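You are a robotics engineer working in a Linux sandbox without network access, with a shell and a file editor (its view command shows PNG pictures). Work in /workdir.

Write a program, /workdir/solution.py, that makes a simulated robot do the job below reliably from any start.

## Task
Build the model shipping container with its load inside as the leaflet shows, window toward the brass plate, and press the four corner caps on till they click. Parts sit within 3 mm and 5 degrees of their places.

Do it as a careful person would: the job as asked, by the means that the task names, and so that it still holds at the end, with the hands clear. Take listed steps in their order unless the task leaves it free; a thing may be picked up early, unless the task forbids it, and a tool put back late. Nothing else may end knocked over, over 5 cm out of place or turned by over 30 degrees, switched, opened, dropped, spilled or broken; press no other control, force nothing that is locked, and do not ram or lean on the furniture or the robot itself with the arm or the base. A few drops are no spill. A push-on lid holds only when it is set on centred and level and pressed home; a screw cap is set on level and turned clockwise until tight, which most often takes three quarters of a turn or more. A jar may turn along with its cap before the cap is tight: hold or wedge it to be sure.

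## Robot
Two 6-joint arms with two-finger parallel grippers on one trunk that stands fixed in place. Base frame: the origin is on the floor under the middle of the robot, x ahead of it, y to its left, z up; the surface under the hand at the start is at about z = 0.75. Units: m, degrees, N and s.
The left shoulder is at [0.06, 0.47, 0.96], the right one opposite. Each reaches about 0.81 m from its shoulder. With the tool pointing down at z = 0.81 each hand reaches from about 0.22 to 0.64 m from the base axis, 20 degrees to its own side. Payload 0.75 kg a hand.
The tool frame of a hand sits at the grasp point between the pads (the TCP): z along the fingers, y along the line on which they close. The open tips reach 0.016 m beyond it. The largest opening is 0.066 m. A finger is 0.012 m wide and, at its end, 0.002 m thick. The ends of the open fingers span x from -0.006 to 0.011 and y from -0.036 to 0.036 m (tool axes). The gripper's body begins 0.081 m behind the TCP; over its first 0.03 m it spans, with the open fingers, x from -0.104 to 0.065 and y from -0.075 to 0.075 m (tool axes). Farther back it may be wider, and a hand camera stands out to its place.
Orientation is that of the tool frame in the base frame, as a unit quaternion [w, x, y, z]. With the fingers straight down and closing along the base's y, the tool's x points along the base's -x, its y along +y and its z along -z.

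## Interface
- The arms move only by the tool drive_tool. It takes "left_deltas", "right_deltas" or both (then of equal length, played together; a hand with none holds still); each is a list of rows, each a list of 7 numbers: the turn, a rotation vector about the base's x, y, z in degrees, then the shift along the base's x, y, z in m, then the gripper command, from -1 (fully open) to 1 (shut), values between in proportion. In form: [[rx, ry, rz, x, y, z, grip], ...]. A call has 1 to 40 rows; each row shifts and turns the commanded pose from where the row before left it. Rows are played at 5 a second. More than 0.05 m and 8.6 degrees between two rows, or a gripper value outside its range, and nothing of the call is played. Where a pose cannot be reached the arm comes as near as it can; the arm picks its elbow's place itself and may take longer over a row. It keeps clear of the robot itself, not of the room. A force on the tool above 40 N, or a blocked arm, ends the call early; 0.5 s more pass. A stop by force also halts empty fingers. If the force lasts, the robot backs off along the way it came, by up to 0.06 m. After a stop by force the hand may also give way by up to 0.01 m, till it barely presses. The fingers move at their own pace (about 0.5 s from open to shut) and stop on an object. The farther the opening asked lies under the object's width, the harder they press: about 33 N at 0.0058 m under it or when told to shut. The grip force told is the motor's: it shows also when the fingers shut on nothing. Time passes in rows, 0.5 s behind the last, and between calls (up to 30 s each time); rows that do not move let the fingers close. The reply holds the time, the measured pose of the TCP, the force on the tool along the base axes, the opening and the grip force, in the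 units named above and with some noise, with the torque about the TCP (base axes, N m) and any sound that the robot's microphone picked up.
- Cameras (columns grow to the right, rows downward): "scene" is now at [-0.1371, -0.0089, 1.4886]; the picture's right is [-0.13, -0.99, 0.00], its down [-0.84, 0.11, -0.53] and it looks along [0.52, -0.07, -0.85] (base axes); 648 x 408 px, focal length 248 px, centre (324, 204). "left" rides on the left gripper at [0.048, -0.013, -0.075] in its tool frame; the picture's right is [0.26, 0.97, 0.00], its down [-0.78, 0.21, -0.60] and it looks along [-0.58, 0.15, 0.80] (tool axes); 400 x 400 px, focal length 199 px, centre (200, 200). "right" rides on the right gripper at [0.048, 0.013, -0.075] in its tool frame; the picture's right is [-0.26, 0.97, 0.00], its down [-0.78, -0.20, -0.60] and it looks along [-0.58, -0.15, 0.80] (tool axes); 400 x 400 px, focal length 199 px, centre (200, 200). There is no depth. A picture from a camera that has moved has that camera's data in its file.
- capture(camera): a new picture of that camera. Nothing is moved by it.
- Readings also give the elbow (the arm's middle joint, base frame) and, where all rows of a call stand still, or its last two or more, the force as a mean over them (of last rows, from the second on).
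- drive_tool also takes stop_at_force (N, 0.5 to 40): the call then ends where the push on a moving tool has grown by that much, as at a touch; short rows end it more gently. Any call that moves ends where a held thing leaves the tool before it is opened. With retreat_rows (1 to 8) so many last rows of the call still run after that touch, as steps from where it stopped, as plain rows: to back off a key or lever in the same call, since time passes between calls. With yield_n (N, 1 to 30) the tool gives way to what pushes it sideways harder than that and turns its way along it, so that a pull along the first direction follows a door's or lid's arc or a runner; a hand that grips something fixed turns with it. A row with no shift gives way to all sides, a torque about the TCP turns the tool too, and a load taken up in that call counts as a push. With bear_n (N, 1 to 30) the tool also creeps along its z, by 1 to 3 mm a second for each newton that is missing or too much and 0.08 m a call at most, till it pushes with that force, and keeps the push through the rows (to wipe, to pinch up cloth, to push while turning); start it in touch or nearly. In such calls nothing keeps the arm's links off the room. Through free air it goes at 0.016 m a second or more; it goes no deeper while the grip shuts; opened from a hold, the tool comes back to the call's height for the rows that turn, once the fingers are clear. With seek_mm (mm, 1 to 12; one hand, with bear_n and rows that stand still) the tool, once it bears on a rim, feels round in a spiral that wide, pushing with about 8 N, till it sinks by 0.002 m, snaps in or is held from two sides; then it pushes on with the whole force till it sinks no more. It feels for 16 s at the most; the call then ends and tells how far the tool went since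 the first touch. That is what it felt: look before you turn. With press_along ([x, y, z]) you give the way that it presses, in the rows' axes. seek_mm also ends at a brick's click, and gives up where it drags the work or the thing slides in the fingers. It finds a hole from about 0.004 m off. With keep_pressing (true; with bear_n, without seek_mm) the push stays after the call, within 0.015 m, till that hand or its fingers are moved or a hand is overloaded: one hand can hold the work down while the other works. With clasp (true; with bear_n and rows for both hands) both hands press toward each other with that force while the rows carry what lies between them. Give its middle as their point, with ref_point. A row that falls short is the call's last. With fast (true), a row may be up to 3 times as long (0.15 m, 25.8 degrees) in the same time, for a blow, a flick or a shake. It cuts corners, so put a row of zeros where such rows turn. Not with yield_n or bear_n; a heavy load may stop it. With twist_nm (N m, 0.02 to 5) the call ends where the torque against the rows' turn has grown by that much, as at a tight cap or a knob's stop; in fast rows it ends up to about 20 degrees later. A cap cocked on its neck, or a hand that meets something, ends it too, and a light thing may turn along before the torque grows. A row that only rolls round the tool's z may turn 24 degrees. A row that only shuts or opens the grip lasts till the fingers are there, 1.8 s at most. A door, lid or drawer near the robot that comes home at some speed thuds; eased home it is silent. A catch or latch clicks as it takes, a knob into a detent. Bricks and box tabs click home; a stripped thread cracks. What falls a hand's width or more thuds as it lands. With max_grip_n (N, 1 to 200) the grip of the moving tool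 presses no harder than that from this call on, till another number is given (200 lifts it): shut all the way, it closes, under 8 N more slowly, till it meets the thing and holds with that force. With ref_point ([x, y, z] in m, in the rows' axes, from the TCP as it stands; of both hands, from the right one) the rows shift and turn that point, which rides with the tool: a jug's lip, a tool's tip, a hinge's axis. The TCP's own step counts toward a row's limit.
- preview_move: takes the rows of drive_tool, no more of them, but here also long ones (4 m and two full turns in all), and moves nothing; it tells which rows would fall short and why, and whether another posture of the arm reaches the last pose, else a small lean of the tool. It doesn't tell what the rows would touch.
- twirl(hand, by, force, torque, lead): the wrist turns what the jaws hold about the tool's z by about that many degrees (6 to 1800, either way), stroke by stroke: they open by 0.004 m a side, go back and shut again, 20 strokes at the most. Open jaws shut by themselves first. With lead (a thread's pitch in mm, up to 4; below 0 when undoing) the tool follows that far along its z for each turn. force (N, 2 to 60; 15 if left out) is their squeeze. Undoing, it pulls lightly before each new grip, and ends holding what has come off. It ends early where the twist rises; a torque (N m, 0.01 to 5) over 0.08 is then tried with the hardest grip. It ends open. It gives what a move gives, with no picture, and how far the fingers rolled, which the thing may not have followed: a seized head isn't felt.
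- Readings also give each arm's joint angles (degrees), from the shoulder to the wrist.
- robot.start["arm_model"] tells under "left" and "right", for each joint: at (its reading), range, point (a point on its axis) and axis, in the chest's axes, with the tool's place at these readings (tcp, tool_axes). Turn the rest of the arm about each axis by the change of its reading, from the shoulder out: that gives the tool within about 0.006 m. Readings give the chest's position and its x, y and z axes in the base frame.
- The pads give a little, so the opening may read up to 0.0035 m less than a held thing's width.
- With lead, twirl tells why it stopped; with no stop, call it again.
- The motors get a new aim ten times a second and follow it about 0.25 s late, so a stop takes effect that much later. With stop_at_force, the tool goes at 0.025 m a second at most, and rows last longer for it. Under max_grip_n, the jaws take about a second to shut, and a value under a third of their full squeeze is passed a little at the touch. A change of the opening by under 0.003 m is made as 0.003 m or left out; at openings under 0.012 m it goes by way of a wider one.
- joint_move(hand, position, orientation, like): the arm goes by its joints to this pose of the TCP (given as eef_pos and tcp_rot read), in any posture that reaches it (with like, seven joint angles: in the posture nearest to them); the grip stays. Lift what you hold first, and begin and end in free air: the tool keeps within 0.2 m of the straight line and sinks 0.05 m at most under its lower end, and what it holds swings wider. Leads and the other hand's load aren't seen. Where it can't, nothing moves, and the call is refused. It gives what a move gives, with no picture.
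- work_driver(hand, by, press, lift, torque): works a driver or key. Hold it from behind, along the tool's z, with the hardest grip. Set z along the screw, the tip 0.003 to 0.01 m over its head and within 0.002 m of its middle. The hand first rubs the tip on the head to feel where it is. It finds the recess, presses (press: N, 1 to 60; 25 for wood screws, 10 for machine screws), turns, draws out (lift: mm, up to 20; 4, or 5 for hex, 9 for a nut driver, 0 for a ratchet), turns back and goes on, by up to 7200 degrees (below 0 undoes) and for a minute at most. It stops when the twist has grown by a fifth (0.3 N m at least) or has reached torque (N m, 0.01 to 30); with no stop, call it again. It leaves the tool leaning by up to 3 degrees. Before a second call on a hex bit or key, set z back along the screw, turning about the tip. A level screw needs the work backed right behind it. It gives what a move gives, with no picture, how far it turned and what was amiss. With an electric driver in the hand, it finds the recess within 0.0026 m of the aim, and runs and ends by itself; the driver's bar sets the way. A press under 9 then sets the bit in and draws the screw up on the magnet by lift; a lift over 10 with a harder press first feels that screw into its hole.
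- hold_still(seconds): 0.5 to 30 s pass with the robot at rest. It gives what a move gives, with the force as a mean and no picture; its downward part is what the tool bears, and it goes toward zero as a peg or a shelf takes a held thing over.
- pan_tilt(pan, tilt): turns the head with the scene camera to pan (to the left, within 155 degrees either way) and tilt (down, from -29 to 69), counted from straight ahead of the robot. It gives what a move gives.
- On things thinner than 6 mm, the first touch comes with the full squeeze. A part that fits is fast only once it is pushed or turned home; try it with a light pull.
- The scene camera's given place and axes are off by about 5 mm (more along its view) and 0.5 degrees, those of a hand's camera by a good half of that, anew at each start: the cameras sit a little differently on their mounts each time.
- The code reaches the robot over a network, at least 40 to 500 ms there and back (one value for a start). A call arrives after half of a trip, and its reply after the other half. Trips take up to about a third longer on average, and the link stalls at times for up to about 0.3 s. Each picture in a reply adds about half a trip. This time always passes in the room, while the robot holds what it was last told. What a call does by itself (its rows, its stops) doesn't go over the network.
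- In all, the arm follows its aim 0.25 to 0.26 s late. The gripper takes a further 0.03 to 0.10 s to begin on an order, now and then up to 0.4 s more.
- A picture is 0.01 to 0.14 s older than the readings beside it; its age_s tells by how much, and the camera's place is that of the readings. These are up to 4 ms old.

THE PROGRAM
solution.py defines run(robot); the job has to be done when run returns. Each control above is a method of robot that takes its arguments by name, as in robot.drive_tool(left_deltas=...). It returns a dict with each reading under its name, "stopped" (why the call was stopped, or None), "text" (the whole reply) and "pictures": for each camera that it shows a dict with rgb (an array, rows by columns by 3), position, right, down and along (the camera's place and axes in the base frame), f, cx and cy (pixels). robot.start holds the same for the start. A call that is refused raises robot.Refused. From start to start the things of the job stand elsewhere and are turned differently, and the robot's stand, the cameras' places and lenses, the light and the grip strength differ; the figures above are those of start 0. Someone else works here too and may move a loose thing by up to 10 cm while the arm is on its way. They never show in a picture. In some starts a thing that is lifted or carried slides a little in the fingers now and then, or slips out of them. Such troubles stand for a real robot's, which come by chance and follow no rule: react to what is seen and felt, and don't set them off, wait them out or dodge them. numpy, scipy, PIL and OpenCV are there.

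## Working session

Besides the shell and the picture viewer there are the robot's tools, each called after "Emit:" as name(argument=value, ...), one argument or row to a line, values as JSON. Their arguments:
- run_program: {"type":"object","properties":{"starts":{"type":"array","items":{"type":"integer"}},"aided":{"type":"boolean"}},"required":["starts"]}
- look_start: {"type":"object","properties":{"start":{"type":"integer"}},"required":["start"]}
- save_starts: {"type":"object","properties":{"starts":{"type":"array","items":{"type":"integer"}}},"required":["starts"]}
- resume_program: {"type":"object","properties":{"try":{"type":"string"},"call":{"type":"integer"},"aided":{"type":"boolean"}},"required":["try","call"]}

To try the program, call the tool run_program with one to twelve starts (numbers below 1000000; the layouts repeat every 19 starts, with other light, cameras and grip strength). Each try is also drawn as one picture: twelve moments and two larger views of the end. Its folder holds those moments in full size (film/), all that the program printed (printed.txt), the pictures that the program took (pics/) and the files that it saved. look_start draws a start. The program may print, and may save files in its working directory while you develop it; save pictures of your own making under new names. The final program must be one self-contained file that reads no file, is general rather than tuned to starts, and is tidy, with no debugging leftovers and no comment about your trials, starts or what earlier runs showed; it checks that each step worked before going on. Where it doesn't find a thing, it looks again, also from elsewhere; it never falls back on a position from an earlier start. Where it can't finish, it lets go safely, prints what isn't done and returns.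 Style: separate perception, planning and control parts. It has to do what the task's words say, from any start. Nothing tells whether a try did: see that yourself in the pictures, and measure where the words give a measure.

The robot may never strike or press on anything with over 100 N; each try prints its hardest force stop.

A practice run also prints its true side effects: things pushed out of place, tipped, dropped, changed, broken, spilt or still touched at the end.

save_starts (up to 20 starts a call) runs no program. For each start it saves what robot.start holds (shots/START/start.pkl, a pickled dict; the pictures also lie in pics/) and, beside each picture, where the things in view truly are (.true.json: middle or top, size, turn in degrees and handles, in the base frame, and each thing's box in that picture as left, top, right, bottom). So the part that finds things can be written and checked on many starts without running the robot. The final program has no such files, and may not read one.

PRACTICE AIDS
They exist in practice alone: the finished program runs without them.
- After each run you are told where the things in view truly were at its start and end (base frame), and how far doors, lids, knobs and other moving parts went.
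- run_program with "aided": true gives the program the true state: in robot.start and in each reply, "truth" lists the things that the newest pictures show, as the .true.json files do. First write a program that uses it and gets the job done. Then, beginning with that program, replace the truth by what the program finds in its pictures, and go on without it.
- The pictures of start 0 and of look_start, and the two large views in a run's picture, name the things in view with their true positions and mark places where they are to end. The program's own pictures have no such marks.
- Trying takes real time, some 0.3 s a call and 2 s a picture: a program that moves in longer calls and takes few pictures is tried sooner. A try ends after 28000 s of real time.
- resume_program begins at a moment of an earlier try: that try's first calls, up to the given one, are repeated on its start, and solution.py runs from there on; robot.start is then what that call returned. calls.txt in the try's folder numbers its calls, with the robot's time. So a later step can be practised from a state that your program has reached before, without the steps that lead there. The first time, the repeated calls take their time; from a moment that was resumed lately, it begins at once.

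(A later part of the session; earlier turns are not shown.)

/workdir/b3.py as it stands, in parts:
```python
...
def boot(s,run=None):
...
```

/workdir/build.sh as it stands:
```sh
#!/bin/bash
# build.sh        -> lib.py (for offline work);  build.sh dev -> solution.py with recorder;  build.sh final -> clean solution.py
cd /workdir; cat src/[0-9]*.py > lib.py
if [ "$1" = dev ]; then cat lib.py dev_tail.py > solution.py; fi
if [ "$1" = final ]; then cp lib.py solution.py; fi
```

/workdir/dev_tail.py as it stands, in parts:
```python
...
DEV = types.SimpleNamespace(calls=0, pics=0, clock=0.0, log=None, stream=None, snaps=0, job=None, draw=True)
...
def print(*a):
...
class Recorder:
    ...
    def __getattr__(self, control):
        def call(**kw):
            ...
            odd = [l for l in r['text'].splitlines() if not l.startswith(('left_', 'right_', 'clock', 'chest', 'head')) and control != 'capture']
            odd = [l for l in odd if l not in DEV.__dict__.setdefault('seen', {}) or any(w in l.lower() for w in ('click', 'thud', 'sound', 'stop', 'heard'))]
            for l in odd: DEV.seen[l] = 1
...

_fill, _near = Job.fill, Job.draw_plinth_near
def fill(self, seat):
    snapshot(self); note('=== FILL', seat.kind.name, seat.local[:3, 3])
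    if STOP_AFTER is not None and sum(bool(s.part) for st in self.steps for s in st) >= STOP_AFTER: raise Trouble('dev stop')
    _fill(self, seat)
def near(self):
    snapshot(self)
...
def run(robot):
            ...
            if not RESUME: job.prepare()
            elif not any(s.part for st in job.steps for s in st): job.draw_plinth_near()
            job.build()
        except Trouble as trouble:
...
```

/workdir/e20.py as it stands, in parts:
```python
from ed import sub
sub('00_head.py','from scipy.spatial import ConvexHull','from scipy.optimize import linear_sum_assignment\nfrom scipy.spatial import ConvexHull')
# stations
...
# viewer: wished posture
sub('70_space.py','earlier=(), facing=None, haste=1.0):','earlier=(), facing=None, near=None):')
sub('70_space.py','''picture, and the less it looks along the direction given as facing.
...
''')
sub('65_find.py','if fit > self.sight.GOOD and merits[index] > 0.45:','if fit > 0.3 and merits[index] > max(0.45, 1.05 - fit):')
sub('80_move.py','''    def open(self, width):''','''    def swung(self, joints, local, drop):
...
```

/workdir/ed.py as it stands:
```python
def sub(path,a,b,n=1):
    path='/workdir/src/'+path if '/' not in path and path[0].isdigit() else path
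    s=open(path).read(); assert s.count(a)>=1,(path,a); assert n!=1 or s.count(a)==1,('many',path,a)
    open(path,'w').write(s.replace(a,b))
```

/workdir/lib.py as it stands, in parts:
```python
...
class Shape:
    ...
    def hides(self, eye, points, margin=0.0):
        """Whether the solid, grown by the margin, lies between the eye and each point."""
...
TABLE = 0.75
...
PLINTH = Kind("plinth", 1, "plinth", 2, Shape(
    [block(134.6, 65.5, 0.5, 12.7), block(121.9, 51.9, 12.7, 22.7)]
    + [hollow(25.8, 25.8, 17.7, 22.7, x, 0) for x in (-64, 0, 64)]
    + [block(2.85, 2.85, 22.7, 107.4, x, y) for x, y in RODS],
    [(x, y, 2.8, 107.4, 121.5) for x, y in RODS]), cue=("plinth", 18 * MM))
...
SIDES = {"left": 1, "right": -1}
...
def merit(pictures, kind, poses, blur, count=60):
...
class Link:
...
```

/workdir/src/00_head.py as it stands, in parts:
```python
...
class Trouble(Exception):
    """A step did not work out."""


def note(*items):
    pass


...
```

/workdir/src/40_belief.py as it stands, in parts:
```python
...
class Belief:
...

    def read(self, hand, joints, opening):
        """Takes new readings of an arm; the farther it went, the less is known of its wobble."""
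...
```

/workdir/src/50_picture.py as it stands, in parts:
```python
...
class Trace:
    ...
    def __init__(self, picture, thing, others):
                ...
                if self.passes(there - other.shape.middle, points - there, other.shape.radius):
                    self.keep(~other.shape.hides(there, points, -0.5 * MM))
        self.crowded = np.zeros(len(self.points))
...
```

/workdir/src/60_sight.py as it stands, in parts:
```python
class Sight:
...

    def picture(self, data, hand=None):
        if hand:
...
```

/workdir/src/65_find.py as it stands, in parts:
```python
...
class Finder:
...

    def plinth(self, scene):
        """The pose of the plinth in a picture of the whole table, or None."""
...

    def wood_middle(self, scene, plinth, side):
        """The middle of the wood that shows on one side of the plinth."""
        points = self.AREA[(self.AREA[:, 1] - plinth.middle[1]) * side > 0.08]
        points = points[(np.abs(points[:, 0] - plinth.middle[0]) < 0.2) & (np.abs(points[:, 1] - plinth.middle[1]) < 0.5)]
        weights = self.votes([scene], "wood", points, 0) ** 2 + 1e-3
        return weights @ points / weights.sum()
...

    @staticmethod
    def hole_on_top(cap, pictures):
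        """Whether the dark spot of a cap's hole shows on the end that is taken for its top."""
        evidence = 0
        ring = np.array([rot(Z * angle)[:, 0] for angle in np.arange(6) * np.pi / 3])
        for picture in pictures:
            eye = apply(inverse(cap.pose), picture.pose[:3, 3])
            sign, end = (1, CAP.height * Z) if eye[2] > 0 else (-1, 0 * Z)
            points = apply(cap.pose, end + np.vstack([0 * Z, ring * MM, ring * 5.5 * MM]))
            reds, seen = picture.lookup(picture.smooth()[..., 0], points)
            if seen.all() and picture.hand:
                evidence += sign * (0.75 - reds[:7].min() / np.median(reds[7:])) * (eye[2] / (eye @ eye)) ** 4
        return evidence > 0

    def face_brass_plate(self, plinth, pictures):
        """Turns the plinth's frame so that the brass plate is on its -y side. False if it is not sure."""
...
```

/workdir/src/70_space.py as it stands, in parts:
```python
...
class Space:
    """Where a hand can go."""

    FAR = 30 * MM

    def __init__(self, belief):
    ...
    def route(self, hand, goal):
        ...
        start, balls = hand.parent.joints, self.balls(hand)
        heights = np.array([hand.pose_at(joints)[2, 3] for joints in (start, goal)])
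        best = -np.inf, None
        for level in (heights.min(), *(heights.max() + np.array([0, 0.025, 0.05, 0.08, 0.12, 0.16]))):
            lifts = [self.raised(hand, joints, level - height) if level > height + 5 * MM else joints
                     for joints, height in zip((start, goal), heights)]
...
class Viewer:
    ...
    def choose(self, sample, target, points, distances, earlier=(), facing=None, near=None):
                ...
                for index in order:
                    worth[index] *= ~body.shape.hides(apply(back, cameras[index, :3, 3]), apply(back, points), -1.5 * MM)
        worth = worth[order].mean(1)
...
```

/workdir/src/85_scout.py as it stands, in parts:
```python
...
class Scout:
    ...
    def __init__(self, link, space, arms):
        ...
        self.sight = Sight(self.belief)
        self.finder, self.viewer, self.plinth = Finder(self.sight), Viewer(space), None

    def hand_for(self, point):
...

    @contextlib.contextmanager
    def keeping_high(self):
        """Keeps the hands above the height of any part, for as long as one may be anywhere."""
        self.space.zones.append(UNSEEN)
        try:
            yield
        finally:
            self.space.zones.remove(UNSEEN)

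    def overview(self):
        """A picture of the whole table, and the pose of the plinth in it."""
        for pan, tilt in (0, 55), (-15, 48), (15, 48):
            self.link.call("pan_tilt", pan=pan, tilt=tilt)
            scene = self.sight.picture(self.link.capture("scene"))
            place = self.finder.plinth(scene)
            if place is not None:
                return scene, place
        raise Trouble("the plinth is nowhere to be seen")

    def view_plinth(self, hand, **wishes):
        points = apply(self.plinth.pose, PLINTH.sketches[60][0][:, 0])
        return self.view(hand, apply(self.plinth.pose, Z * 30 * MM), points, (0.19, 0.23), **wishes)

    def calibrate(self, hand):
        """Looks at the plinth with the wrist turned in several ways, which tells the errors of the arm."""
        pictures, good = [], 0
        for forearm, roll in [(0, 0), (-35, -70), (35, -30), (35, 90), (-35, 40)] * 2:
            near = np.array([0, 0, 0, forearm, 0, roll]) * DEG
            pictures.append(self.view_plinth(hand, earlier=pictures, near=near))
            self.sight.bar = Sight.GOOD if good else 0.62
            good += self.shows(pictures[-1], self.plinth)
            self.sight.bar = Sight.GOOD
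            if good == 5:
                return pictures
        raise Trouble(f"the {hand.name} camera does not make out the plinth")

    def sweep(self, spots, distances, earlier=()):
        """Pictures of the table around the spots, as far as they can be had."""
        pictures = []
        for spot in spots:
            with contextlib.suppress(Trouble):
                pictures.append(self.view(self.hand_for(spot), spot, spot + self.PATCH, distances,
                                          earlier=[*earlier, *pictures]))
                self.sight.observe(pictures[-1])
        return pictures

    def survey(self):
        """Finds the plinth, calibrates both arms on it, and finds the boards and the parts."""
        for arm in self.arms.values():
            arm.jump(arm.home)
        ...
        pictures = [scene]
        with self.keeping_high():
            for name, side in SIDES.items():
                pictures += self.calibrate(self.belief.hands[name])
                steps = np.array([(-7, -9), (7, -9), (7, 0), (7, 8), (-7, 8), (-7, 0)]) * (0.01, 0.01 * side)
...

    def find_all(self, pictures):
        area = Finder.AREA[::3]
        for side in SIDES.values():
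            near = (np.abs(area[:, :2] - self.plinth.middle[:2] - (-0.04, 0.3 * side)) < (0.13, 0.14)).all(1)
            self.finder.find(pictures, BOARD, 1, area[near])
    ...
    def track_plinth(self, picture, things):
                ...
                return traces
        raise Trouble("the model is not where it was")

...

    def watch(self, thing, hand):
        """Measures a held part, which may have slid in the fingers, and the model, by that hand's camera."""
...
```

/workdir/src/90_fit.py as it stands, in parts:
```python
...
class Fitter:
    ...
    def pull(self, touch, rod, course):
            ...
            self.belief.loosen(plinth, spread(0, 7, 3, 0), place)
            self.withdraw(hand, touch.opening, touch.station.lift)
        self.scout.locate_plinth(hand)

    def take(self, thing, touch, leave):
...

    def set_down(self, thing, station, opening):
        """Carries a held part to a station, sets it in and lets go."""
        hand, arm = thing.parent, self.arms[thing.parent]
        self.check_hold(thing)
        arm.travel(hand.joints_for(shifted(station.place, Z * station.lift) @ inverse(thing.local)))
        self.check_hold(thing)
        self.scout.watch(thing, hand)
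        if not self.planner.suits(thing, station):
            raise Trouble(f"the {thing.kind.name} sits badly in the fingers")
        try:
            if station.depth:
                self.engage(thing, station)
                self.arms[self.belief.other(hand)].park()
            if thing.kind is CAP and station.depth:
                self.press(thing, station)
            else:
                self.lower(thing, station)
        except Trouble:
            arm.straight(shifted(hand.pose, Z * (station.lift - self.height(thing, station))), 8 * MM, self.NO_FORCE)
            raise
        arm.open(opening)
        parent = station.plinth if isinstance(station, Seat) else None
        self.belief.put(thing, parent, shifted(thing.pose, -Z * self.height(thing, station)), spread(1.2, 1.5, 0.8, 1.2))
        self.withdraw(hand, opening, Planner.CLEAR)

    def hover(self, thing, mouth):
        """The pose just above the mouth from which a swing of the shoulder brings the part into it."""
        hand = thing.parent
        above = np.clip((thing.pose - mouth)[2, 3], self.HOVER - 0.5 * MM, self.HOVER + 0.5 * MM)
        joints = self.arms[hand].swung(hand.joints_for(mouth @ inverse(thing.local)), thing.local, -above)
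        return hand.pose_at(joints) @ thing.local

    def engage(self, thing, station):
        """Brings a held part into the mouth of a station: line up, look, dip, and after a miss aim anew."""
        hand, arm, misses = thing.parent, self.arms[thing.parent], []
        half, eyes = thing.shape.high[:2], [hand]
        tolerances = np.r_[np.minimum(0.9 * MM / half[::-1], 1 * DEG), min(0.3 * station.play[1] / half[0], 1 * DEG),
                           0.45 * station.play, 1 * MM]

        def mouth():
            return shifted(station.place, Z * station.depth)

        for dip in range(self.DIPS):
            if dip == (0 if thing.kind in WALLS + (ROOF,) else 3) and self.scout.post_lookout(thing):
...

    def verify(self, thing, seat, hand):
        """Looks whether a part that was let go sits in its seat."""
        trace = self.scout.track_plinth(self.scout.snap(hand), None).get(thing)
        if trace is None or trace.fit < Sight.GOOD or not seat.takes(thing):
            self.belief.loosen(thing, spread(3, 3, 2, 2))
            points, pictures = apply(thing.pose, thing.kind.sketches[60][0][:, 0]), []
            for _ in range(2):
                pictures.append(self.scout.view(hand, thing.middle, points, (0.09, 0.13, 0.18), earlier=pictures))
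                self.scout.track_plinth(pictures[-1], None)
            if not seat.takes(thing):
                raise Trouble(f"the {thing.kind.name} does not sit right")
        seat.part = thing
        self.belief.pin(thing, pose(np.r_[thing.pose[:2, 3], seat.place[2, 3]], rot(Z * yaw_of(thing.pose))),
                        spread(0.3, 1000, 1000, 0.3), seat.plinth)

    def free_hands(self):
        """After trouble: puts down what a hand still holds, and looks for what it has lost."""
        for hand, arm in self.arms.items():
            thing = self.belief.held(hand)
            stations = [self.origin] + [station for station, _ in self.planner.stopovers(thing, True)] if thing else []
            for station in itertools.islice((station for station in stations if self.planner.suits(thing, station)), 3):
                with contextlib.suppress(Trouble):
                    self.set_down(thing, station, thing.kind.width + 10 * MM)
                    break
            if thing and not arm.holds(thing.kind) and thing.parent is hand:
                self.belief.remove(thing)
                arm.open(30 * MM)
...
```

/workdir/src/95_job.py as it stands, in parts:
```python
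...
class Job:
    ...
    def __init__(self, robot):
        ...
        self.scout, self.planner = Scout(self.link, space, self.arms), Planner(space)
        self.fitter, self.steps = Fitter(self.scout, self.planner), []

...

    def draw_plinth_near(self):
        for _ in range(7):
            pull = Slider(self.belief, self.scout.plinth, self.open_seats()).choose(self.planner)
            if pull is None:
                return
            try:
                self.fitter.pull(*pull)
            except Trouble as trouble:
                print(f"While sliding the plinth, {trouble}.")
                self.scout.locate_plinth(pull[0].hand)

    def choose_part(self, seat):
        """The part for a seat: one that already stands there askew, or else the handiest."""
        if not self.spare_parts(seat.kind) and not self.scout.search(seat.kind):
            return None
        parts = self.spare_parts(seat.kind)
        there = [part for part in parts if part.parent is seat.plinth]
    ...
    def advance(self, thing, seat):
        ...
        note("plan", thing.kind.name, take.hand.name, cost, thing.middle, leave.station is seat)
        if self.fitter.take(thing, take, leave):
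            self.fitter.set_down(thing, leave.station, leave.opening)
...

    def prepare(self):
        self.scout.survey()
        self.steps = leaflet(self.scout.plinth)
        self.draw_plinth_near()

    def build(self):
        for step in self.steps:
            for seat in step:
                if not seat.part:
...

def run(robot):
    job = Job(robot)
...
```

View /workdir/tmp/a.png

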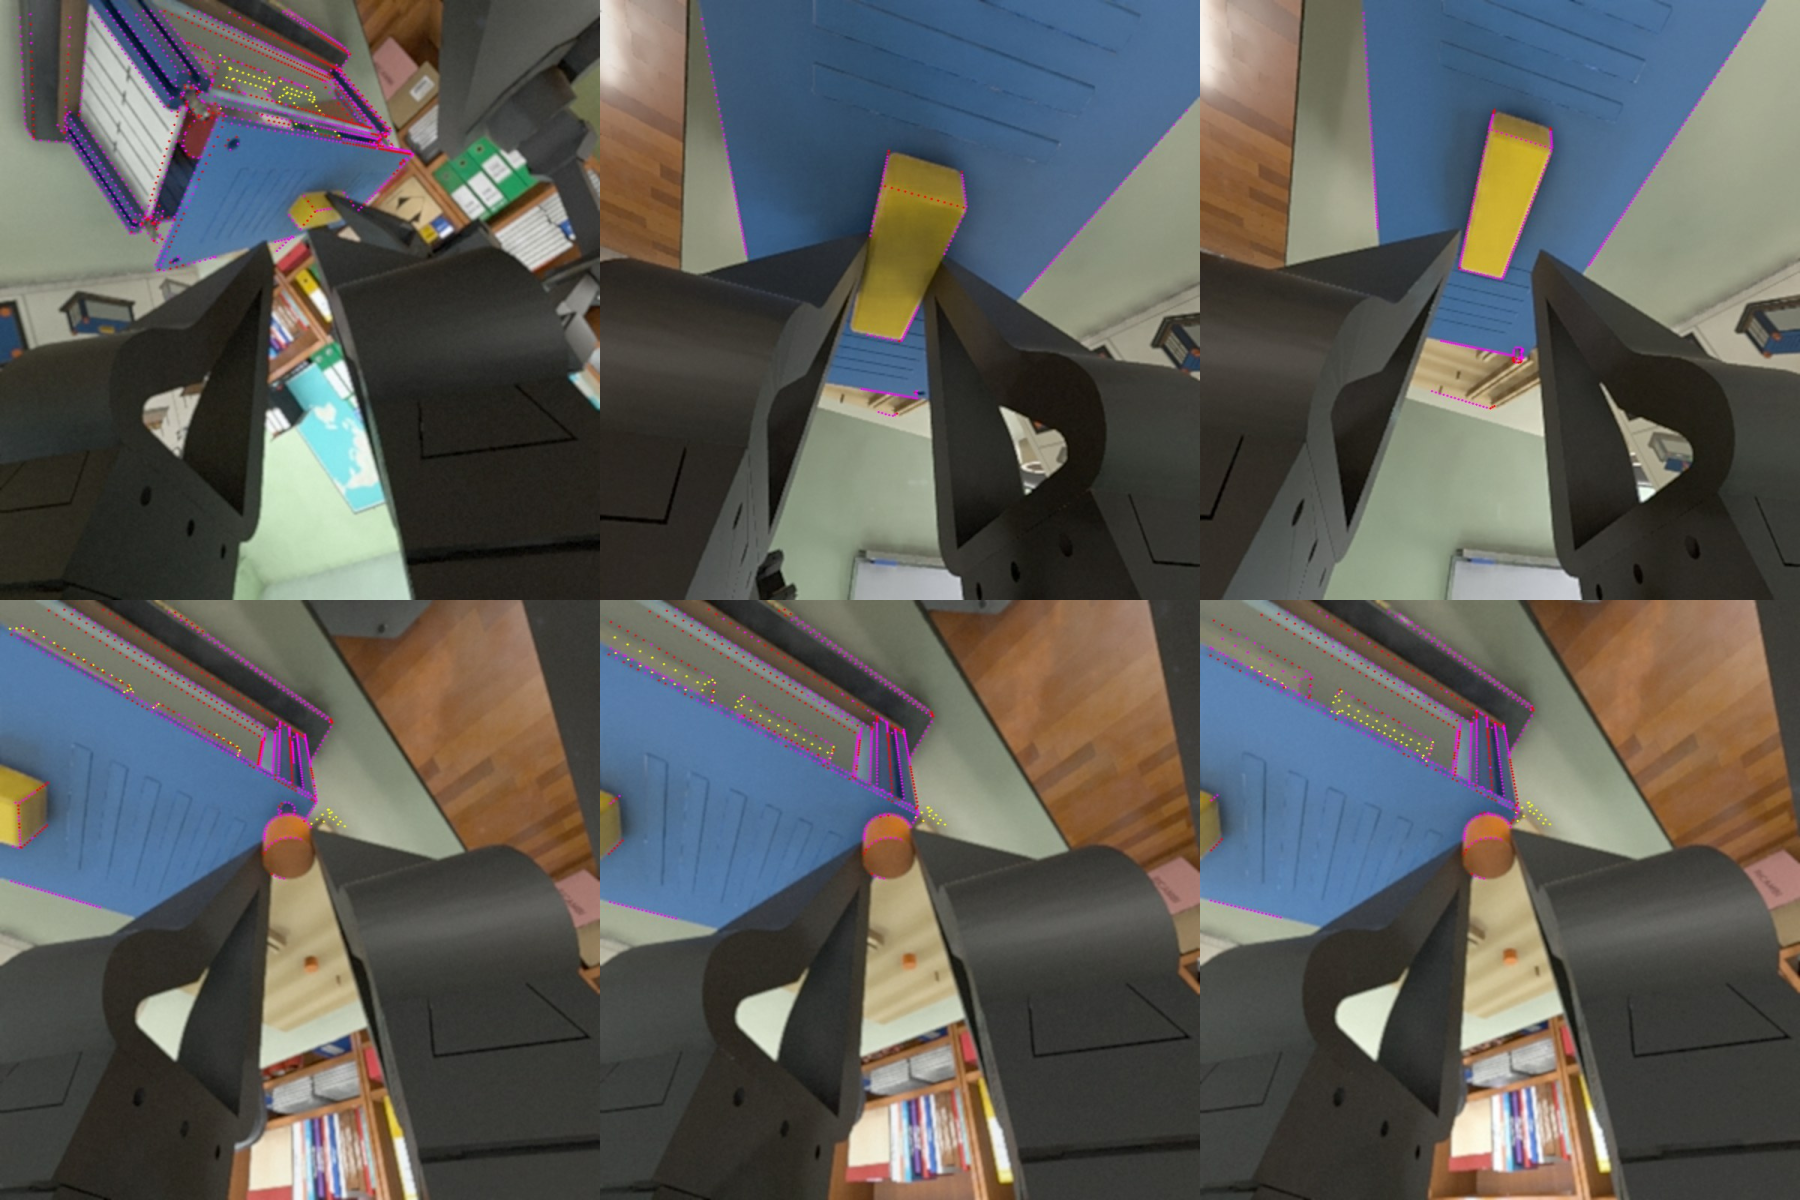

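```bash
cd /workdir; cat > tmp/edit2.py <<'EOF'
import sys; sys.path.insert(0,'/workdir')
from ed import sub
def between(path,a,b,new):
    path='/workdir/src/'+path; s=open(path).read(); i=s.index(a); j=s.index(b,i) if b else len(s)
    open(path,'w').write(s[:i]+new+s[j:])
sub('50_picture.py','self.keep(~other.shape.hides(there, points, -0.5 * MM))','self.keep(~other.solid.hides(there, points, -0.5 * MM))')
sub('70_space.py','~body.shape.hides(','~body.solid.hides(')
# ---- finder
between('65_find.py','    def plinth(self, scene):','    def wood_middle','''    def plinth(self, picture):
        """The likeliest pose of the plinth in a picture, but for a half turn."""
        spots = np.mgrid[0.26:0.7:0.008, -0.34:0.29:0.008, TABLE:TABLE + 1].reshape(3, -1).T
        poses, blur = flat_poses(spots, np.arange(0, 180, 6) * DEG), 6 if picture.hand else 2.5
        merits, tries = merit([picture], PLINTH, poses, blur), []
        for _ in range(4):
            start = poses[merits.argmax()]
            tries.append(anneal([picture], PLINTH, start, np.diag(spread(0, 3, 5, 0)), blur, 100))
            merits[norm(poses[:, :3, 3] - start[:3, 3], 1) < 15 * MM] = -1
        note("plinth", *[np.r_[worth, place[:2, 3], yaw_of(place) / DEG] for place, worth in tries])
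        return max(tries, key=lambda item: item[1])[0]

''')
between('65_find.py','    def face_brass_plate',None,'''    @staticmethod
    def brass_side(plinth, picture):
        """How strongly a picture says that the brass plate is on the plinth's +y side rather than its -y side."""
        evidence = 0
        for side in -1, 1:
            face = np.array([(x, 66 * side, 6.6) for x in (-30, -15, 0, 15, 30, -115, -100, -85, 85, 100, 115)]) * MM
            sight = apply(inverse(plinth.pose), picture.pose[:3, 3]) - face[2]
            tints, seen = picture.lookup(picture.tints(), apply(plinth.pose, face))
            pixels = 12 * MM * picture.focal * side * sight[1] / (sight @ sight)
            if pixels > 1.5 and seen[:5].sum() > 2 and seen[5:].sum() > 2:
                yellow = tints[:, 0] - tints[:, 1]
                contrast = np.median(yellow[:5][seen[:5] > 0]) - np.median(yellow[5:][seen[5:] > 0])
                evidence += side * np.clip(contrast - 0.3, -0.3, 0.6) * min(pixels, 5)
        return evidence
''')
sub('40_belief.py','''    def read(self, hand, joints, opening):''','''    def reframe(self, thing, step):
        """Turns the frame of a thing by one of the turns that leave it looking the same."""
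        change = np.eye(len(self.cov))
        change[thing.slot, thing.slot] = adjoint(inverse(step))
        thing.local, self.cov = thing.local @ step, change @ self.cov @ change.T

    def read(self, hand, joints, opening):''')
# ---- route
sub('70_space.py','''        heights = np.array([hand.pose_at(joints)[2, 3] for joints in (start, goal)])
        best = -np.inf, None
        for level in (heights.min(), *(heights.max() + np.array([0, 0.025, 0.05, 0.08, 0.12, 0.16]))):
''','''        ends = np.array([hand.pose_at(joints) for joints in (start, goal)])
        heights, best = ends[:, 2, 3], (-np.inf, None)
        safe = TABLE + self.TALLEST - (ends[:, 2, :3] @ balls[:, :3].T - balls[:, 3]).min()
        lowest = max(heights.min(), safe if norm((ends[1] - ends[0])[:2, 3]) > 40 * MM else 0)
        for level in np.unique([lowest, *(max(lowest, heights.max()) + np.array([0, 25, 50, 80, 120, 160]) * MM)]):
''')
sub('70_space.py','''    """Where a hand can go."""

    FAR = 30 * MM
''','''    """Where a hand can go. On longer ways it stays above the tallest thing, since one may have been moved."""

    FAR = 30 * MM
    TALLEST = 135 * MM
''')
# ---- scout
between('85_scout.py','    def overview(self):','    def find_all','''    def overview(self):
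        """A picture of the whole table, each from a slightly different angle."""
        for arm in self.arms.values():
            arm.park()
        pan, tilt = next(self.head_angles)
        self.link.call("pan_tilt", pan=pan, tilt=tilt)
        return self.sight.picture(self.link.capture("scene"))

    def view_plinth(self, hand, **wishes):
        """A picture of the whole plinth, or None. If that is not about where it was, it is searched for."""
        before, points = self.plinth.pose, apply(self.plinth.pose, PLINTH.sketches[60][0][:, 0])
        with self.keeping_high():
            picture = self.view(hand, apply(before, Z * 30 * MM), points, (0.19, 0.23), **wishes)
        for look in (None, lambda: picture, self.overview):
            if look:
                place = min(self.finder.plinth(look()) @ PLINTH.turns, key=lambda place: norm(place - before))
                self.belief.put(self.plinth, None, place, spread(0.03, 3, 10, 0.3))
            with self.sight.being_strict():
                if self.shows(picture, self.plinth, [self.plinth]):
                    self.brass += self.finder.brass_side(self.plinth, picture)
                    return picture
        return None

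    def locate_plinth(self, hand):
        self.belief.loosen(self.plinth, spread(0, 1, 2, 0))
        for roll in 0, 60, -60, 0:
            picture = self.view_plinth(hand, near=np.eye(6)[5] * roll * DEG if roll else None)
            if picture:
                self.sight.observe(picture, [thing for thing in self.belief.things if thing is not self.plinth])
                return
        raise Trouble("the plinth is not to be made out")

    def calibrate(self, hand):
        """Looks at the plinth with the wrist turned in several ways, which tells the errors of the arm."""
        pictures = []
        for forearm, roll in [(0, 0), (-35, -70), (35, -30), (35, 90), (-35, 40)] * 2:
            picture = self.view_plinth(hand, earlier=pictures, near=np.array([0, 0, 0, forearm, 0, roll]) * DEG)
            pictures += [picture] if picture else []
            if len(pictures) == 5:
                return pictures
        raise Trouble(f"the {hand.name} camera does not make out the plinth")

    def sweep(self, spots, earlier=()):
        """Pictures of the table around the spots, as far as they can be had."""
        pictures = []
        for spot in spots:
            with contextlib.suppress(Trouble), self.keeping_high():
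                pictures.append(self.view(self.hand_for(spot), spot, spot + self.PATCH, (0.16, 0.2),
                                          earlier=[*earlier, *pictures]))
                self.sight.observe(pictures[-1])
        return pictures

    def survey(self):
        """Finds the plinth, calibrates both arms on it, and finds the boards and the parts."""
        for arm in self.arms.values():
            arm.jump(arm.home)
        pictures = [self.overview()]
        self.plinth = self.belief.add(PLINTH, self.finder.plinth(pictures[0]), spread(0.03, 1.5, 8, 0.3))
        self.sight.observe(pictures[0])
        centre = self.plinth.middle
        self.space.zones.append(Fixture(LEAFLET, pose((centre[0] - 0.04, centre[1], TABLE))))
        for name, side in SIDES.items():
            pictures += self.calibrate(self.belief.hands[name])
            steps = np.array([(-7, -9), (7, -9), (7, 0), (7, 8), (-7, 8), (-7, 0)]) * (0.01, 0.01 * side)
            pictures += self.sweep(self.finder.wood_middle(pictures[0], centre, side) + np.c_[steps, [30 * MM] * 6])
        self.face_brass_plate()
        self.find_all(pictures, centre)

    def face_brass_plate(self):
        """Turns the plinth's frame so that the brass plate is on its -y side."""
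        for hand, side in itertools.product(self.arms, (-1, 1)):
            if abs(self.brass) < 1.5:
                face = apply(self.plinth.pose, np.array([(x, 67 * side, 6) for x in range(-100, 101, 20)]) * MM)
                with contextlib.suppress(Trouble), self.keeping_high():
                    picture = self.view(hand, face[5], face, (0.16, 0.2, 0.24), facing=self.plinth.pose[:3, 1])
                    self.track_plinth(picture, None)
                    self.brass += self.finder.brass_side(self.plinth, picture)
        note("brass", self.brass)
        if abs(self.brass) < 1.5:
            raise Trouble("the brass plate is nowhere to be seen")
        if self.brass > 0:
            self.belief.reframe(self.plinth, PLINTH.turns[1])

''')
sub('85_scout.py','''        self.finder, self.viewer, self.plinth = Finder(self.sight), Viewer(space), None
''','''        self.finder, self.viewer, self.plinth, self.brass = Finder(self.sight), Viewer(space), None, 0
        self.head_angles = itertools.cycle([(0, 55), (-12, 50), (12, 50)])
''')
sub('85_scout.py','def find_all(self, pictures):','def find_all(self, pictures, centre):')
sub('85_scout.py','area[:, :2] - self.plinth.middle[:2] - (-0.04','area[:, :2] - centre[:2] - (-0.04')
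sub('85_scout.py','''            with self.keeping_high():
                pictures = self.sweep(spots, (0.16, 0.2))
''','''            pictures = self.sweep(spots)
''')
between('85_scout.py','''        raise Trouble("the model is not where it was")''','    def watch(','''        raise Moved("the model has been moved")

''')
sub('65_find.py','''    def wood_middle(self, scene, plinth, side):
        """The middle of the wood that shows on one side of the plinth."""
        points = self.AREA[(self.AREA[:, 1] - plinth.middle[1]) * side > 0.08]
        points = points[(np.abs(points[:, 0] - plinth.middle[0]) < 0.2) & (np.abs(points[:, 1] - plinth.middle[1]) < 0.5)]
''','''    def wood_middle(self, scene, centre, side):
        """The middle of the wood that shows on one side of the centre."""
        ahead, aside, _ = (self.AREA - centre).T
        points = self.AREA[(np.abs(ahead) < 0.2) & (0.08 < aside * side) & (aside * side < 0.5)]
''')
sub('00_head.py','''    """A step did not work out."""
''','''    """A step did not work out."""


class Moved(Trouble):
    """The model is not where it was."""
''')
sub('60_sight.py','''    def picture(self, data, hand=None):''','''    @contextlib.contextmanager
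    def being_strict(self):
        self.bar = 0.62
        yield
        self.bar = self.GOOD

    def picture(self, data, hand=None):''')
EOF
python3 tmp/edit2.py; cat >> ed.py <<'EOF'
def between(path,a,b,new):
    path='/workdir/src/'+path; s=open(path).read(); i=s.index(a); j=s.index(b,i) if b else len(s)
    open(path,'w').write(s[:i]+new+s[j:])
EOF
./build.sh; python3 -c "import lib"; cat c5.py; cat off.py | head -60
```

```text
from b3 import *
def world(s):
    B,S,pics,T,fits=boot(s); sc=mk(S,scene_of(f'009_start{s}'),'scene'); S.observe(sc); F=Finder(S); P=pics+[sc]; NOTES.clear()
    A=F.AREA
    ok=F.face_brass_plate(B.things[0],P)
    for side in (1,-1): F.find(P,BOARD,1,A[(np.abs(A[:,0]-.47)<.12)&(np.abs(A[:,1]*side-.3)<.22)][::3])
    for k in PARTS:
        for th in F.find(P,k,k.count):
            if k in WALLS: B.fixtures.append(Fixture(k.rack,th.pose))
    F.outline_table(P)
    return B,S,F,P,T
if __name__=='__main__':
  for s in map(int,sys.argv[1:]):
    t0=time.time(); B,S,F,P,T=world(s)
    print('START',s,'time %.1f'%(time.time()-t0),NOTES[0],'yaw',round(yaw_of(B.things[0].pose)/DEG),[t['yaw'] for t in T if 'plinth' in t['name']],[(b.middle[:2].round(3)) for b in B.all(BOARD)])
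    out=[]; print('    table edge',[round(float(.4-B.table_room(np.array([[.4,y,0]]))[0]),3) for y in (-.1,)])
    for _,n,v,f,m in NOTES[1:]:
        c=[t for t in T if NAMES[t['name']].name==n]; d=min([norm(np.array(t['centre'])-m) for t in c],default=-.001)
        if d>.007 or f<.62 or v<.6: out.append('%s %.2f/%.2f%s'%(n[:5],v,f,' d%.0f'%(d*1000) if d>.002 else ''))
    print('   ',' | '.join(out),'missing',[(k.name,k.count-len(B.all(k))) for k in PARTS+(BOARD,) if len(B.all(k))<k.count])
    print('    tilted',[(t.kind.name,round(tilt_of(t.pose)/DEG)) for t in B.things if tilt_of(t.pose)>2*DEG],'truth',[(t['name'][6:],t['tilt']) for t in T if t['tilt']])
    pickle.dump(([(t.kind.name,t.pose) for t in B.things],B.table_sides),open(f'tmp/world{s}.pkl','wb'))
import os; os.environ['OMP_NUM_THREADS']='1'
from lib import *; from tools import *; import time
np.set_printoptions(suppress=True,linewidth=220,precision=2)
def mk(S,c,h):
    if h=='scene': return S.picture(c)
    H=S.belief.hands[h]; T=camera_pose(c)@inverse(CAMERA_MOUNT[h])
    S.belief.read(H,H.parent.chain.solve(T),c['state'][h+'_gripper_width'] if 'state' in c else .066)
    return S.picture(c,H)
def draw(pic,traces,k=2,g=.7):
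    im=up(gam(pic.rgb,g),k)
    for cs in pic.fingers:
        o=cv2.convexHull(np.int32(((pic.pixels(cs)+.5)*k).clip(-9000,9000))); cv2.polylines(im,[o],True,(0,255,255),1)
    for t in traces:
        t.locate()
        ok=np.abs(t.offsets)<.8 if hasattr(t,'offsets') and len(t.offsets)==len(t.points) else np.ones(len(t.points),bool)
        for (x,y),o in zip((t.pixels+.5)*k-.5,ok): cv2.circle(im,(int(x*16+.5),int(y*16+.5)),14,(255,0,255) if o and t.fit>.45 else (255,0,0) if t.fit>.45 else (255,255,0),-1,cv2.LINE_AA,4)
    return im
def scene_of(run):
    L=pickle.load(open(f'/workdir/runs/{run}/log.pkl','rb'))
    return [r['pictures']['scene'] for t,r in L if t[0]=='cap' and t[1]=='scene'][0]
NAMES={'model plinth':PLINTH,'model pallet':PALLET,'model fruit bin':BIN,'model marble block':MARBLE,'model drum':DRUM,'corner post':POST,'long ribbed wall':LONG_WALL,'short ribbed wall':SHORT_WALL,'door panel':DOOR,'window panel':WINDOW,'container roof':ROOF}
def tpose(t):
    k=NAMES[t['name']]; return flat_pose(*t['centre'][:2],t['foot_top_z'][0],t['yaw']*DEG)
import lib as _lib
NOTES=[]
_lib.note=lambda *a: NOTES.append(a)
```

```bash
cd /workdir; cat > tmp/edit3.py <<'EOF'
import sys; sys.path.insert(0,'/workdir')
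from ed import *
sub('85_scout.py','''        self.head_angles = itertools.cycle([(0, 55), (-12, 50), (12, 50)])
''','''        self.head_angles = [(0, 55), (-12, 50), (12, 50)]
''')
sub('85_scout.py','''        pan, tilt = next(self.head_angles)
''','''        pan, tilt = self.head_angles.pop(0)
        self.head_angles.append((pan, tilt))
''')
sub('85_scout.py','''    def locate_plinth(self, hand):
        self.belief.loosen(self.plinth, spread(0, 1, 2, 0))
''','''    def locate_plinth(self, hand):
        """Measures the plinth anew, by that hand's camera unless it holds something."""
        hand = self.belief.other(hand) if self.belief.held(hand) else hand
        self.arms[self.belief.other(hand)].park()
        self.belief.loosen(self.plinth, spread(0, 1, 2, 0))
''')
between('90_fit.py','    def set_down(','    def hover(','''    def deliver(self, thing, touch):
        """Sets a held part down, at a second go if the model has been moved meanwhile."""
        try:
            self.set_down(thing, touch.station, touch.opening)
        except Moved:
            self.scout.locate_plinth(touch.hand)
            self.set_down(thing, touch.station, touch.opening)

    def set_down(self, thing, station, opening):
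        """Carries a held part to a station, sets it in and lets go."""
        hand, arm = thing.parent, self.arms[thing.parent]
        self.check_hold(thing)
        arm.travel(hand.joints_for(shifted(station.place, Z * station.lift) @ inverse(thing.local)))
        self.check_hold(thing)
        self.scout.watch(thing, hand)
        if not self.planner.suits(thing, station):
            raise Trouble(f"the {thing.kind.name} sits badly in the fingers")
        try:
            if station.depth:
                self.engage(thing, station)
                self.arms[self.belief.other(hand)].park()
            if thing.kind is CAP and station.depth:
                self.press(arm, shifted(hand.pose, -Z * self.height(thing, station)), (0, 6, 11, 16, 21))
            else:
                self.lower(thing, station)
        except Trouble:
            arm.straight(shifted(hand.pose, Z * (station.lift - self.height(thing, station))), 8 * MM, self.NO_FORCE)
            raise
        arm.open(opening)
        parent, height = station.plinth if isinstance(station, Seat) else None, self.height(thing, station)
        self.belief.put(thing, parent, shifted(thing.pose, -Z * height), spread(1.2, 1.5, 0.8, 0.8 + max(height / MM - 2, 0)))
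        self.withdraw(hand, opening, Planner.CLEAR)

''')
between('90_fit.py','''            self.check_hold(thing)
            arm.swing(thing.local, (thing.pose''','    def verify(','''            self.check_hold(thing)
            if self.dips_in(thing, mouth()):
                return
            misses.append(twist_between(mouth(), thing.pose))
            note("miss", thing.kind.name, dip, aim / spread(1, 1, 1, 1))
            arm.swing(thing.local, misses[-1][5] - self.HOVER - 0.5 * MM)
            self.belief.loosen(thing, self.CREEP, hand.pose @ pose(PADS))
        raise Trouble(f"the {thing.kind.name} does not go in")

    def dips_in(self, thing, mouth):
        """Whether a held part sinks into the mouth below it, at a light push or else a firmer one."""
        for depth in self.DIP, 1.5 * self.DIP:
            self.arms[thing.parent].swing(thing.local, (thing.pose - mouth)[2, 3] + depth, self.NO_FORCE)
            note("dip", thing.kind.name, twist_between(mouth, thing.pose) / spread(1, 1, 1, 1))
            if (thing.pose - mouth)[2, 3] < -2.2 * MM:
                return True
        return False

    def lower(self, thing, station):
        """Goes down till the part rests, with more force where it binds. If it is well in, it may yet fall home."""
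        arm, force = self.arms[thing.parent], 0
        while force <= 12:
            before = self.height(thing, station)
            goal = before - 35 * MM if before > 40 * MM else -1.5 * MM
            arm.straight(shifted(station.place, Z * goal) @ inverse(thing.local), 6 * MM, -Z * force)
            note("lower", thing.kind.name, force, twist_between(station.place, thing.pose) / spread(1, 1, 1, 1))
            self.check_hold(thing)
            height = self.height(thing, station)
            if height < 1 * MM or (force and before - 0.4 * MM < height < 2.2 * MM):
                return
            if height > goal + (5 * MM if goal > 0 else 0):
                force += 4
        if height > max(3 * MM, station.depth / 2):
            raise Trouble(f"the {thing.kind.name} is stuck")

    def press(self, arm, tool, forces):
        """Pushes down toward a pose of the tool, harder and harder, till something clicks."""
        clicks = self.link.clicks
        for force in forces:
            below = max((arm.hand.pose - tool)[2, 3] - (2 if force else 8) * MM, -2 * MM)
            arm.straight(shifted(tool, Z * below), 4 * MM, -Z * force)
            note("press", force, twist_between(tool, arm.hand.pose) / spread(1, 1, 1, 1), self.link.clicks)
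            if self.link.clicks > clicks:
                return

    def press_home(self, cap, hand):
        """Pushes on a cap that stands on its rod with the tips of the shut fingers."""
        arm, matrix = self.arms[hand], hand.pose[:3, :3]
        tips = np.array([FINGER[0, 2 if matrix[2, 0] < 0 else 1], 0, FINGER[0, 0]]) * MM
        tool = pose(apply(cap.pose, Z * CAP.height) - matrix @ tips, matrix)
        arm.shut()
        arm.settle(shifted(tool, Z * 6 * MM), np.eye(4), spread(2, 2, 1, 2), 4)
        try:
            self.press(arm, tool, (0, 12, 20, 26, 32))
        finally:
            arm.straight(shifted(hand.pose, Z * Planner.CLEAR))

''')
between('90_fit.py','    def verify(','    def free_hands(','''    def verify(self, thing, seat, hand):
        """Looks whether a part that was let go sits in its seat."""
        trace = self.scout.track_plinth(self.scout.snap(hand), None).get(thing)
        if trace is None or trace.fit < Sight.GOOD or not seat.takes(thing):
            self.belief.loosen(thing, spread(3, 3, 2, 2))
            points, pictures = apply(thing.pose, thing.kind.sketches[60][0][:, 0]), []
            for _ in range(2):
                pictures.append(self.scout.view(hand, thing.middle, points, (0.09, 0.13, 0.18), earlier=pictures))
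                self.scout.track_plinth(pictures[-1], None)
            if not seat.takes(thing):
                raise Trouble(f"the {thing.kind.name} does not sit right")
        seat.part = thing
        self.belief.pin(thing, pose(np.r_[thing.pose[:2, 3], seat.place[2, 3]], rot(Z * yaw_of(thing.pose))),
                        spread(0.3, 1000, 1000, 0.3), seat.plinth)

    def latch(self, cap, seat, hand, clicks):
        """Sees to it that a cap which was let go has clicked since there were so many clicks."""
        if self.link.clicks == clicks:
            self.scout.track_plinth(self.scout.snap(hand), None)
            self.press_home(cap, hand)
        if self.link.clicks == clicks:
            raise Trouble("the cap does not click")
        seat.part = cap
        self.belief.put(cap, seat.plinth, seat.place, spread(1, 1, 0.5, 0.5))

''')
between('95_job.py','    def draw_plinth_near','    def choose_part','''    def draw_plinth_near(self):
        """Slides the plinth to where both arms reach all of it, unless it still stands there."""
        if norm(self.scout.plinth.middle - self.stand) < 20 * MM:
            return
        for _ in range(8):
            pull = Slider(self.belief, self.scout.plinth, self.open_seats()).choose(self.planner)
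            if pull is None:
                break
            try:
                self.fitter.pull(*pull)
            except Trouble as trouble:
                print(f"While sliding the plinth, {trouble}.")
            self.scout.locate_plinth(pull[0].hand)
        self.stand = self.scout.plinth.middle

''')
sub('90_fit.py','''            self.withdraw(hand, touch.opening, touch.station.lift)
        self.scout.locate_plinth(hand)
''','''            self.withdraw(hand, touch.opening, touch.station.lift)
''')
sub('95_job.py','self.fitter, self.steps = Fitter(self.scout, self.planner), []','self.fitter, self.steps, self.stand = Fitter(self.scout, self.planner), [], np.zeros(3)')
between('95_job.py','        if self.fitter.take(','    def prepare','''        clicks = self.link.clicks
        if self.fitter.take(thing, take, leave):
            self.fitter.deliver(thing, leave)
            if leave.station is seat and thing.kind is CAP:
                self.fitter.latch(thing, seat, take.hand, clicks)
            elif leave.station is seat:
                self.fitter.verify(thing, seat, take.hand)

    def fill(self, seat):
        for _ in range(self.TRIES):
            self.draw_plinth_near()
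            thing = self.choose_part(seat)
            if thing is None:
                print(f"A {seat.kind.name} is nowhere to be seen.")
                return
            try:
                self.advance(thing, seat)
            except Trouble as trouble:
                print(f"Trouble: {trouble}.")
                self.scout.locate_plinth(self.scout.hand_for(seat.place[:3, 3]))
                self.fitter.free_hands()
            if seat.part:
                return

''')
sub('95_job.py','''        self.steps = leaflet(self.scout.plinth)
        self.draw_plinth_near()
''','''        self.steps = leaflet(self.scout.plinth)
''')
# dev tail
s=open('/workdir/dev_tail.py').read()
a=s.index("def near(self):"); b=s.index("def run(robot):")
s=s[:a]+'''def prepare(self):
    _prepare(self)
    for h in self.belief.hands.values():
        note('calib', h.name, h.parent.errors[:6] / DEG, h.parent.errors[6:] / MM, 'mount', twist_between(CAMERA_MOUNT[h.name], h.camera.local) / spread(1, 1, 1, 1), 'sd', np.sqrt(np.diag(self.belief.cov)[h.camera.slot]) / spread(1, 1, 1, 1))
Job.fill, Job.prepare = fill, prepare


'''+s[b:]
s=s.replace("_fill, _near = Job.fill, Job.draw_plinth_near","_fill, _prepare = Job.fill, Job.prepare")
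s=s.replace("            elif not any(s.part for st in job.steps for s in st): job.draw_plinth_near()\n","")
s=s.replace("odd = [l for l in odd if l not in DEV","odd = [l for l in odd if 'joints allow' not in l and 'stops so far' not in l]\n            odd = [l for l in odd if l not in DEV")
s=s.replace("seat.local[:3, 3])\n","seat.local[:3, 3], 'plinth', state_of(seat.plinth)[0])\n")
open('/workdir/dev_tail.py','w').write(s)
s=open('/workdir/rp.py').read()
import re
s=re.sub(r"            if not any\(s.part.*\n","",s); open('/workdir/rp.py','w').write(s)
EOF
python3 tmp/edit3.py; ./build.sh dev; python3 -m pyflakes solution.py 2>&1 | head; grep REPLY runs/014_start0/log.txt | cut -c1-260 | awk 'NR<8 || NR%25==0' | head -24; cat b3.py | head -30
```

```text
python3.13: No module named pyflakes
c5 p1 t10  REPLY drive_tool None left joints allow a turn about the tool's z of: [190.0, -150.0]
c7 p2 t15  REPLY drive_tool None left joints allow a turn about the tool's z of: [90.0, -250.0]
c11 p4 t26  REPLY drive_tool None left joints allow a turn about the tool's z of: [260.0, -90.0]
c13 p5 t31  REPLY drive_tool None left joints allow a turn about the tool's z of: [250.0, -90.0]
c15 p6 t35  REPLY drive_tool None left joints allow a turn about the tool's z of: [200.0, -140.0]
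c17 p7 t38  REPLY drive_tool None left joints allow a turn about the tool's z of: [150.0, -200.0]
c19 p8 t41  REPLY drive_tool None left joints allow a turn about the tool's z of: [120.0, -220.0]
c60 p24 t132  REPLY drive_tool None left joints allow a turn about the tool's z of: [240.0, -110.0]
c577 p114 t1127  REPLY drive_tool None right joints allow a turn about the tool's z of: [220.0, -120.0]
c749 p148 t1470  REPLY drive_tool None right joints allow a turn about the tool's z of: [80.0, -270.0] | stops so far: 1
c780 p154 t1552  REPLY drive_tool None stops so far: 1
c811 p160 t1638  REPLY drive_tool None stops so far: 1
c842 p166 t1700  REPLY drive_tool None stops so far: 1
c873 p172 t1763  REPLY drive_tool None stops so far: 1
c904 p178 t1829  REPLY drive_tool None stops so far: 1
c950 p199 t1925  REPLY drive_tool None right joints allow a turn about the tool's z of: [50.0, -290.0] | stops so far: 1
c985 p209 t1998  REPLY drive_tool None stops so far: 1
c1014 p213 t2054  REPLY drive_tool None stops so far: 1
c1045 p219 t2121  REPLY drive_tool None stops so far: 1
c1078 p227 t2199  REPLY drive_tool None stops so far: 1
from off import *
import sys,collections
def boot(s,run=None):
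    B=Belief(); S=Sight(B); run=run or f'009_start{s}'
    T=truth(s); t=[t for t in T if 'plinth' in t['name']][0]
    pl=B.add(PLINTH,tpose(t),spread(.03,1,3,.3))
    pics=[mk(S,c,c['cam']) for c in caps(run)]
    def size(p):
        H=p.hand; B.read(H,p.joints,p.opening); tr=S.traces(p,[pl]); return len(tr[0].points) if tr else 0
    order=sorted(pics,key=size,reverse=True)
    fits=[]
    for p in order:
        r=S.observe(p); fits.append(r[pl].fit if r else 0)
    for p in pics: B.read(p.hand,p.joints,p.opening); p.pose=p.camera.pose
    return B,S,pics,T,fits
if __name__=='__main__':
  acc=collections.defaultdict(list)
  for s in range(12):
    B,S,pics,T,fits=boot(s); print(s,np.array(fits),[np.median(v,0) for v in S.whites.values()])
    for t in T:
        if 'plinth' not in t['name'] and t['tilt']==0: B.add(NAMES[t['name']],tpose(t),spread(.1,1,1,.1))
    for p in pics:
        ti=p.tints()-p.white; eye=p.pose[:3,3]
        for th in B.things:
            if norm(th.middle-eye)>.42: continue
            P=apply(th.pose,th.kind.filling); v,ok=p.lookup(ti,P); ok=ok>0
            for o in B.things:
                if o is not th: ok&=~o.shape.hides(apply(inverse(o.pose),eye),apply(inverse(o.pose),P),.002)
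            acc[th.kind.name].append(v[ok])
  for k,v in acc.items():
```

```bash
cd /workdir; python3 - <<'EOF'
from ed import *
sub('90_fit.py',"self.press(arm, shifted(hand.pose, -Z * self.height(thing, station)), (0, 6, 11, 16, 21))","self.press(arm, station.place @ inverse(thing.local), (0, 6, 11, 16, 21))")
EOF
./build.sh dev; cat > g1.py <<'EOF'
from b3 import *
import glob,json
for s in range(12):
    B,S,pics,T,fits=boot(s); sc=mk(S,scene_of(f'009_start{s}'),'scene'); F=Finder(S); tp=B.things[0].pose; out=[]
    for p in [sc]+[p for p in pics if p.shows(apply(tp,PLINTH.sketches[60][0][:,0])).mean()>.4][:4]:
        NOTES.clear(); t0=time.time(); pl=F.plinth(p); e=min((twist_between(tp,q) for q in pl@PLINTH.turns),key=norm)
        out.append('%.0fmm %.0f° (%s) v%.1f'%(norm(e[3:])*1000,e[2]/DEG,' '.join('%.2f'%n[0] for n in NOTES[0][1:]),p.shows(apply(tp,PLINTH.sketches[60][0][:,0])).mean()))
    print(s,'%.1fs'%(time.time()-t0),' | '.join(out))
EOF
python3 g1.py
```

```text
0 0.3s 4mm -0° (0.36 0.37 0.37 0.27) v1.0 | 1mm -0° (0.58 0.59 0.40 0.58) v0.8 | 1mm 0° (0.41 0.52 0.41 0.53) v0.6 | 1mm 0° (0.54 0.49 0.54 0.33) v0.6 | 30mm 1° (0.28 0.38 0.31 0.42) v0.5
1 0.3s 7mm -0° (0.40 0.41 0.37 0.25) v1.0 | 1mm -0° (0.54 0.54 0.54 0.53) v0.7 | 1mm 0° (0.61 0.61 0.46 0.62) v0.8 | 1mm -1° (0.45 0.58 0.19 0.27) v0.8 | 1mm -0° (0.29 0.28 0.23 0.49) v0.5
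2 0.3s 13mm -1° (0.41 0.41 0.38 0.41) v1.0 | 1mm -0° (0.56 0.56 0.56 0.56) v0.9 | 1mm -0° (0.59 0.30 0.59 0.36) v0.6 | 0mm 0° (0.52 0.53 0.41 0.42) v0.7 | 1mm -0° (0.46 0.34 0.27 0.28) v0.6
3 0.3s 10mm 0° (0.41 0.40 0.41 0.30) v1.0 | 4mm -2° (0.41 0.31 0.31 0.32) v0.5 | 367mm -10° (0.41 0.40 0.19 0.32) v0.6 | 0mm 0° (0.51 0.57 0.18 0.57) v0.9 | 1mm -0° (0.50 0.50 0.44 0.50) v0.4
4 0.3s 6mm 0° (0.42 0.42 0.42 0.29) v1.0 | 0mm -1° (0.57 0.57 0.57 0.57) v0.7 | 1mm -0° (0.30 0.48 0.41 0.37) v0.7 | 1mm -0° (0.54 0.54 0.54 0.54) v0.6 | 244mm -69° (0.32 0.37 0.32 0.33) v0.6
5 0.3s 8mm -1° (0.36 0.36 0.38 0.35) v1.0 | 0mm -1° (0.59 0.59 0.59 0.38) v0.7 | 0mm 0° (0.62 0.62 0.47 0.62) v0.7 | 0mm -0° (0.36 0.56 0.41 0.40) v0.8 | 0mm -0° (0.70 0.32 0.26 0.27) v0.9
6 0.3s 12mm 0° (0.39 0.38 0.39 0.33) v1.0 | 1mm 0° (0.52 0.53 0.22 0.53) v0.4 | 1mm 0° (0.59 0.34 0.59 0.39) v0.8 | 1mm 0° (0.56 0.56 0.29 0.56) v0.7 | 12mm 1° (0.29 0.34 0.45 0.27) v0.7
7 0.3s 11mm -0° (0.37 0.37 0.34 0.31) v1.0 | 1mm 0° (0.62 0.64 0.19 0.19) v0.9 | 1mm 0° (0.58 0.58 0.59 0.43) v0.7 | 0mm 0° (0.58 0.58 0.46 0.46) v0.5 | 1mm 0° (0.61 0.28 0.61 0.60) v0.7
8 0.3s 6mm -1° (0.41 0.21 0.40 0.40) v1.0 | 1mm -0° (0.55 0.55 0.55 0.55) v0.7 | 1mm -0° (0.61 0.61 0.61 0.61) v0.8 | 0mm -0° (0.55 0.44 0.55 0.24) v0.8 | 1mm -0° (0.51 0.51 0.28 0.35) v0.6
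9 0.3s 15mm -0° (0.41 0.30 0.41 0.41) v1.0 | 0mm -0° (0.32 0.50 0.34 0.54) v0.5 | 1mm 0° (0.49 0.33 0.17 0.29) v0.6 | 2mm 0° (0.35 0.55 0.56 0.34) v0.9 | 1mm 0° (0.53 0.33 0.37 0.35) v0.5
10 0.3s 12mm 1° (0.40 0.40 0.39 0.40) v1.0 | 0mm -0° (0.55 0.55 0.55 0.37) v0.6 | 0mm 0° (0.59 0.30 0.59 0.22) v0.9 | 1mm 0° (0.36 0.51 0.31 0.30) v0.7 | 0mm 0° (0.59 0.45 0.37 0.34) v0.6
11 0.3s 12mm 0° (0.38 0.26 0.38 0.19) v1.0 | 1mm -0° (0.57 0.57 0.56 0.57) v0.8 | 0mm -0° (0.53 0.52 0.52 0.21) v0.7 | 1mm -0° (0.55 0.41 0.33 0.23) v0.4 | 2mm -0° (0.58 0.58 0.58 0.58) v0.6
```

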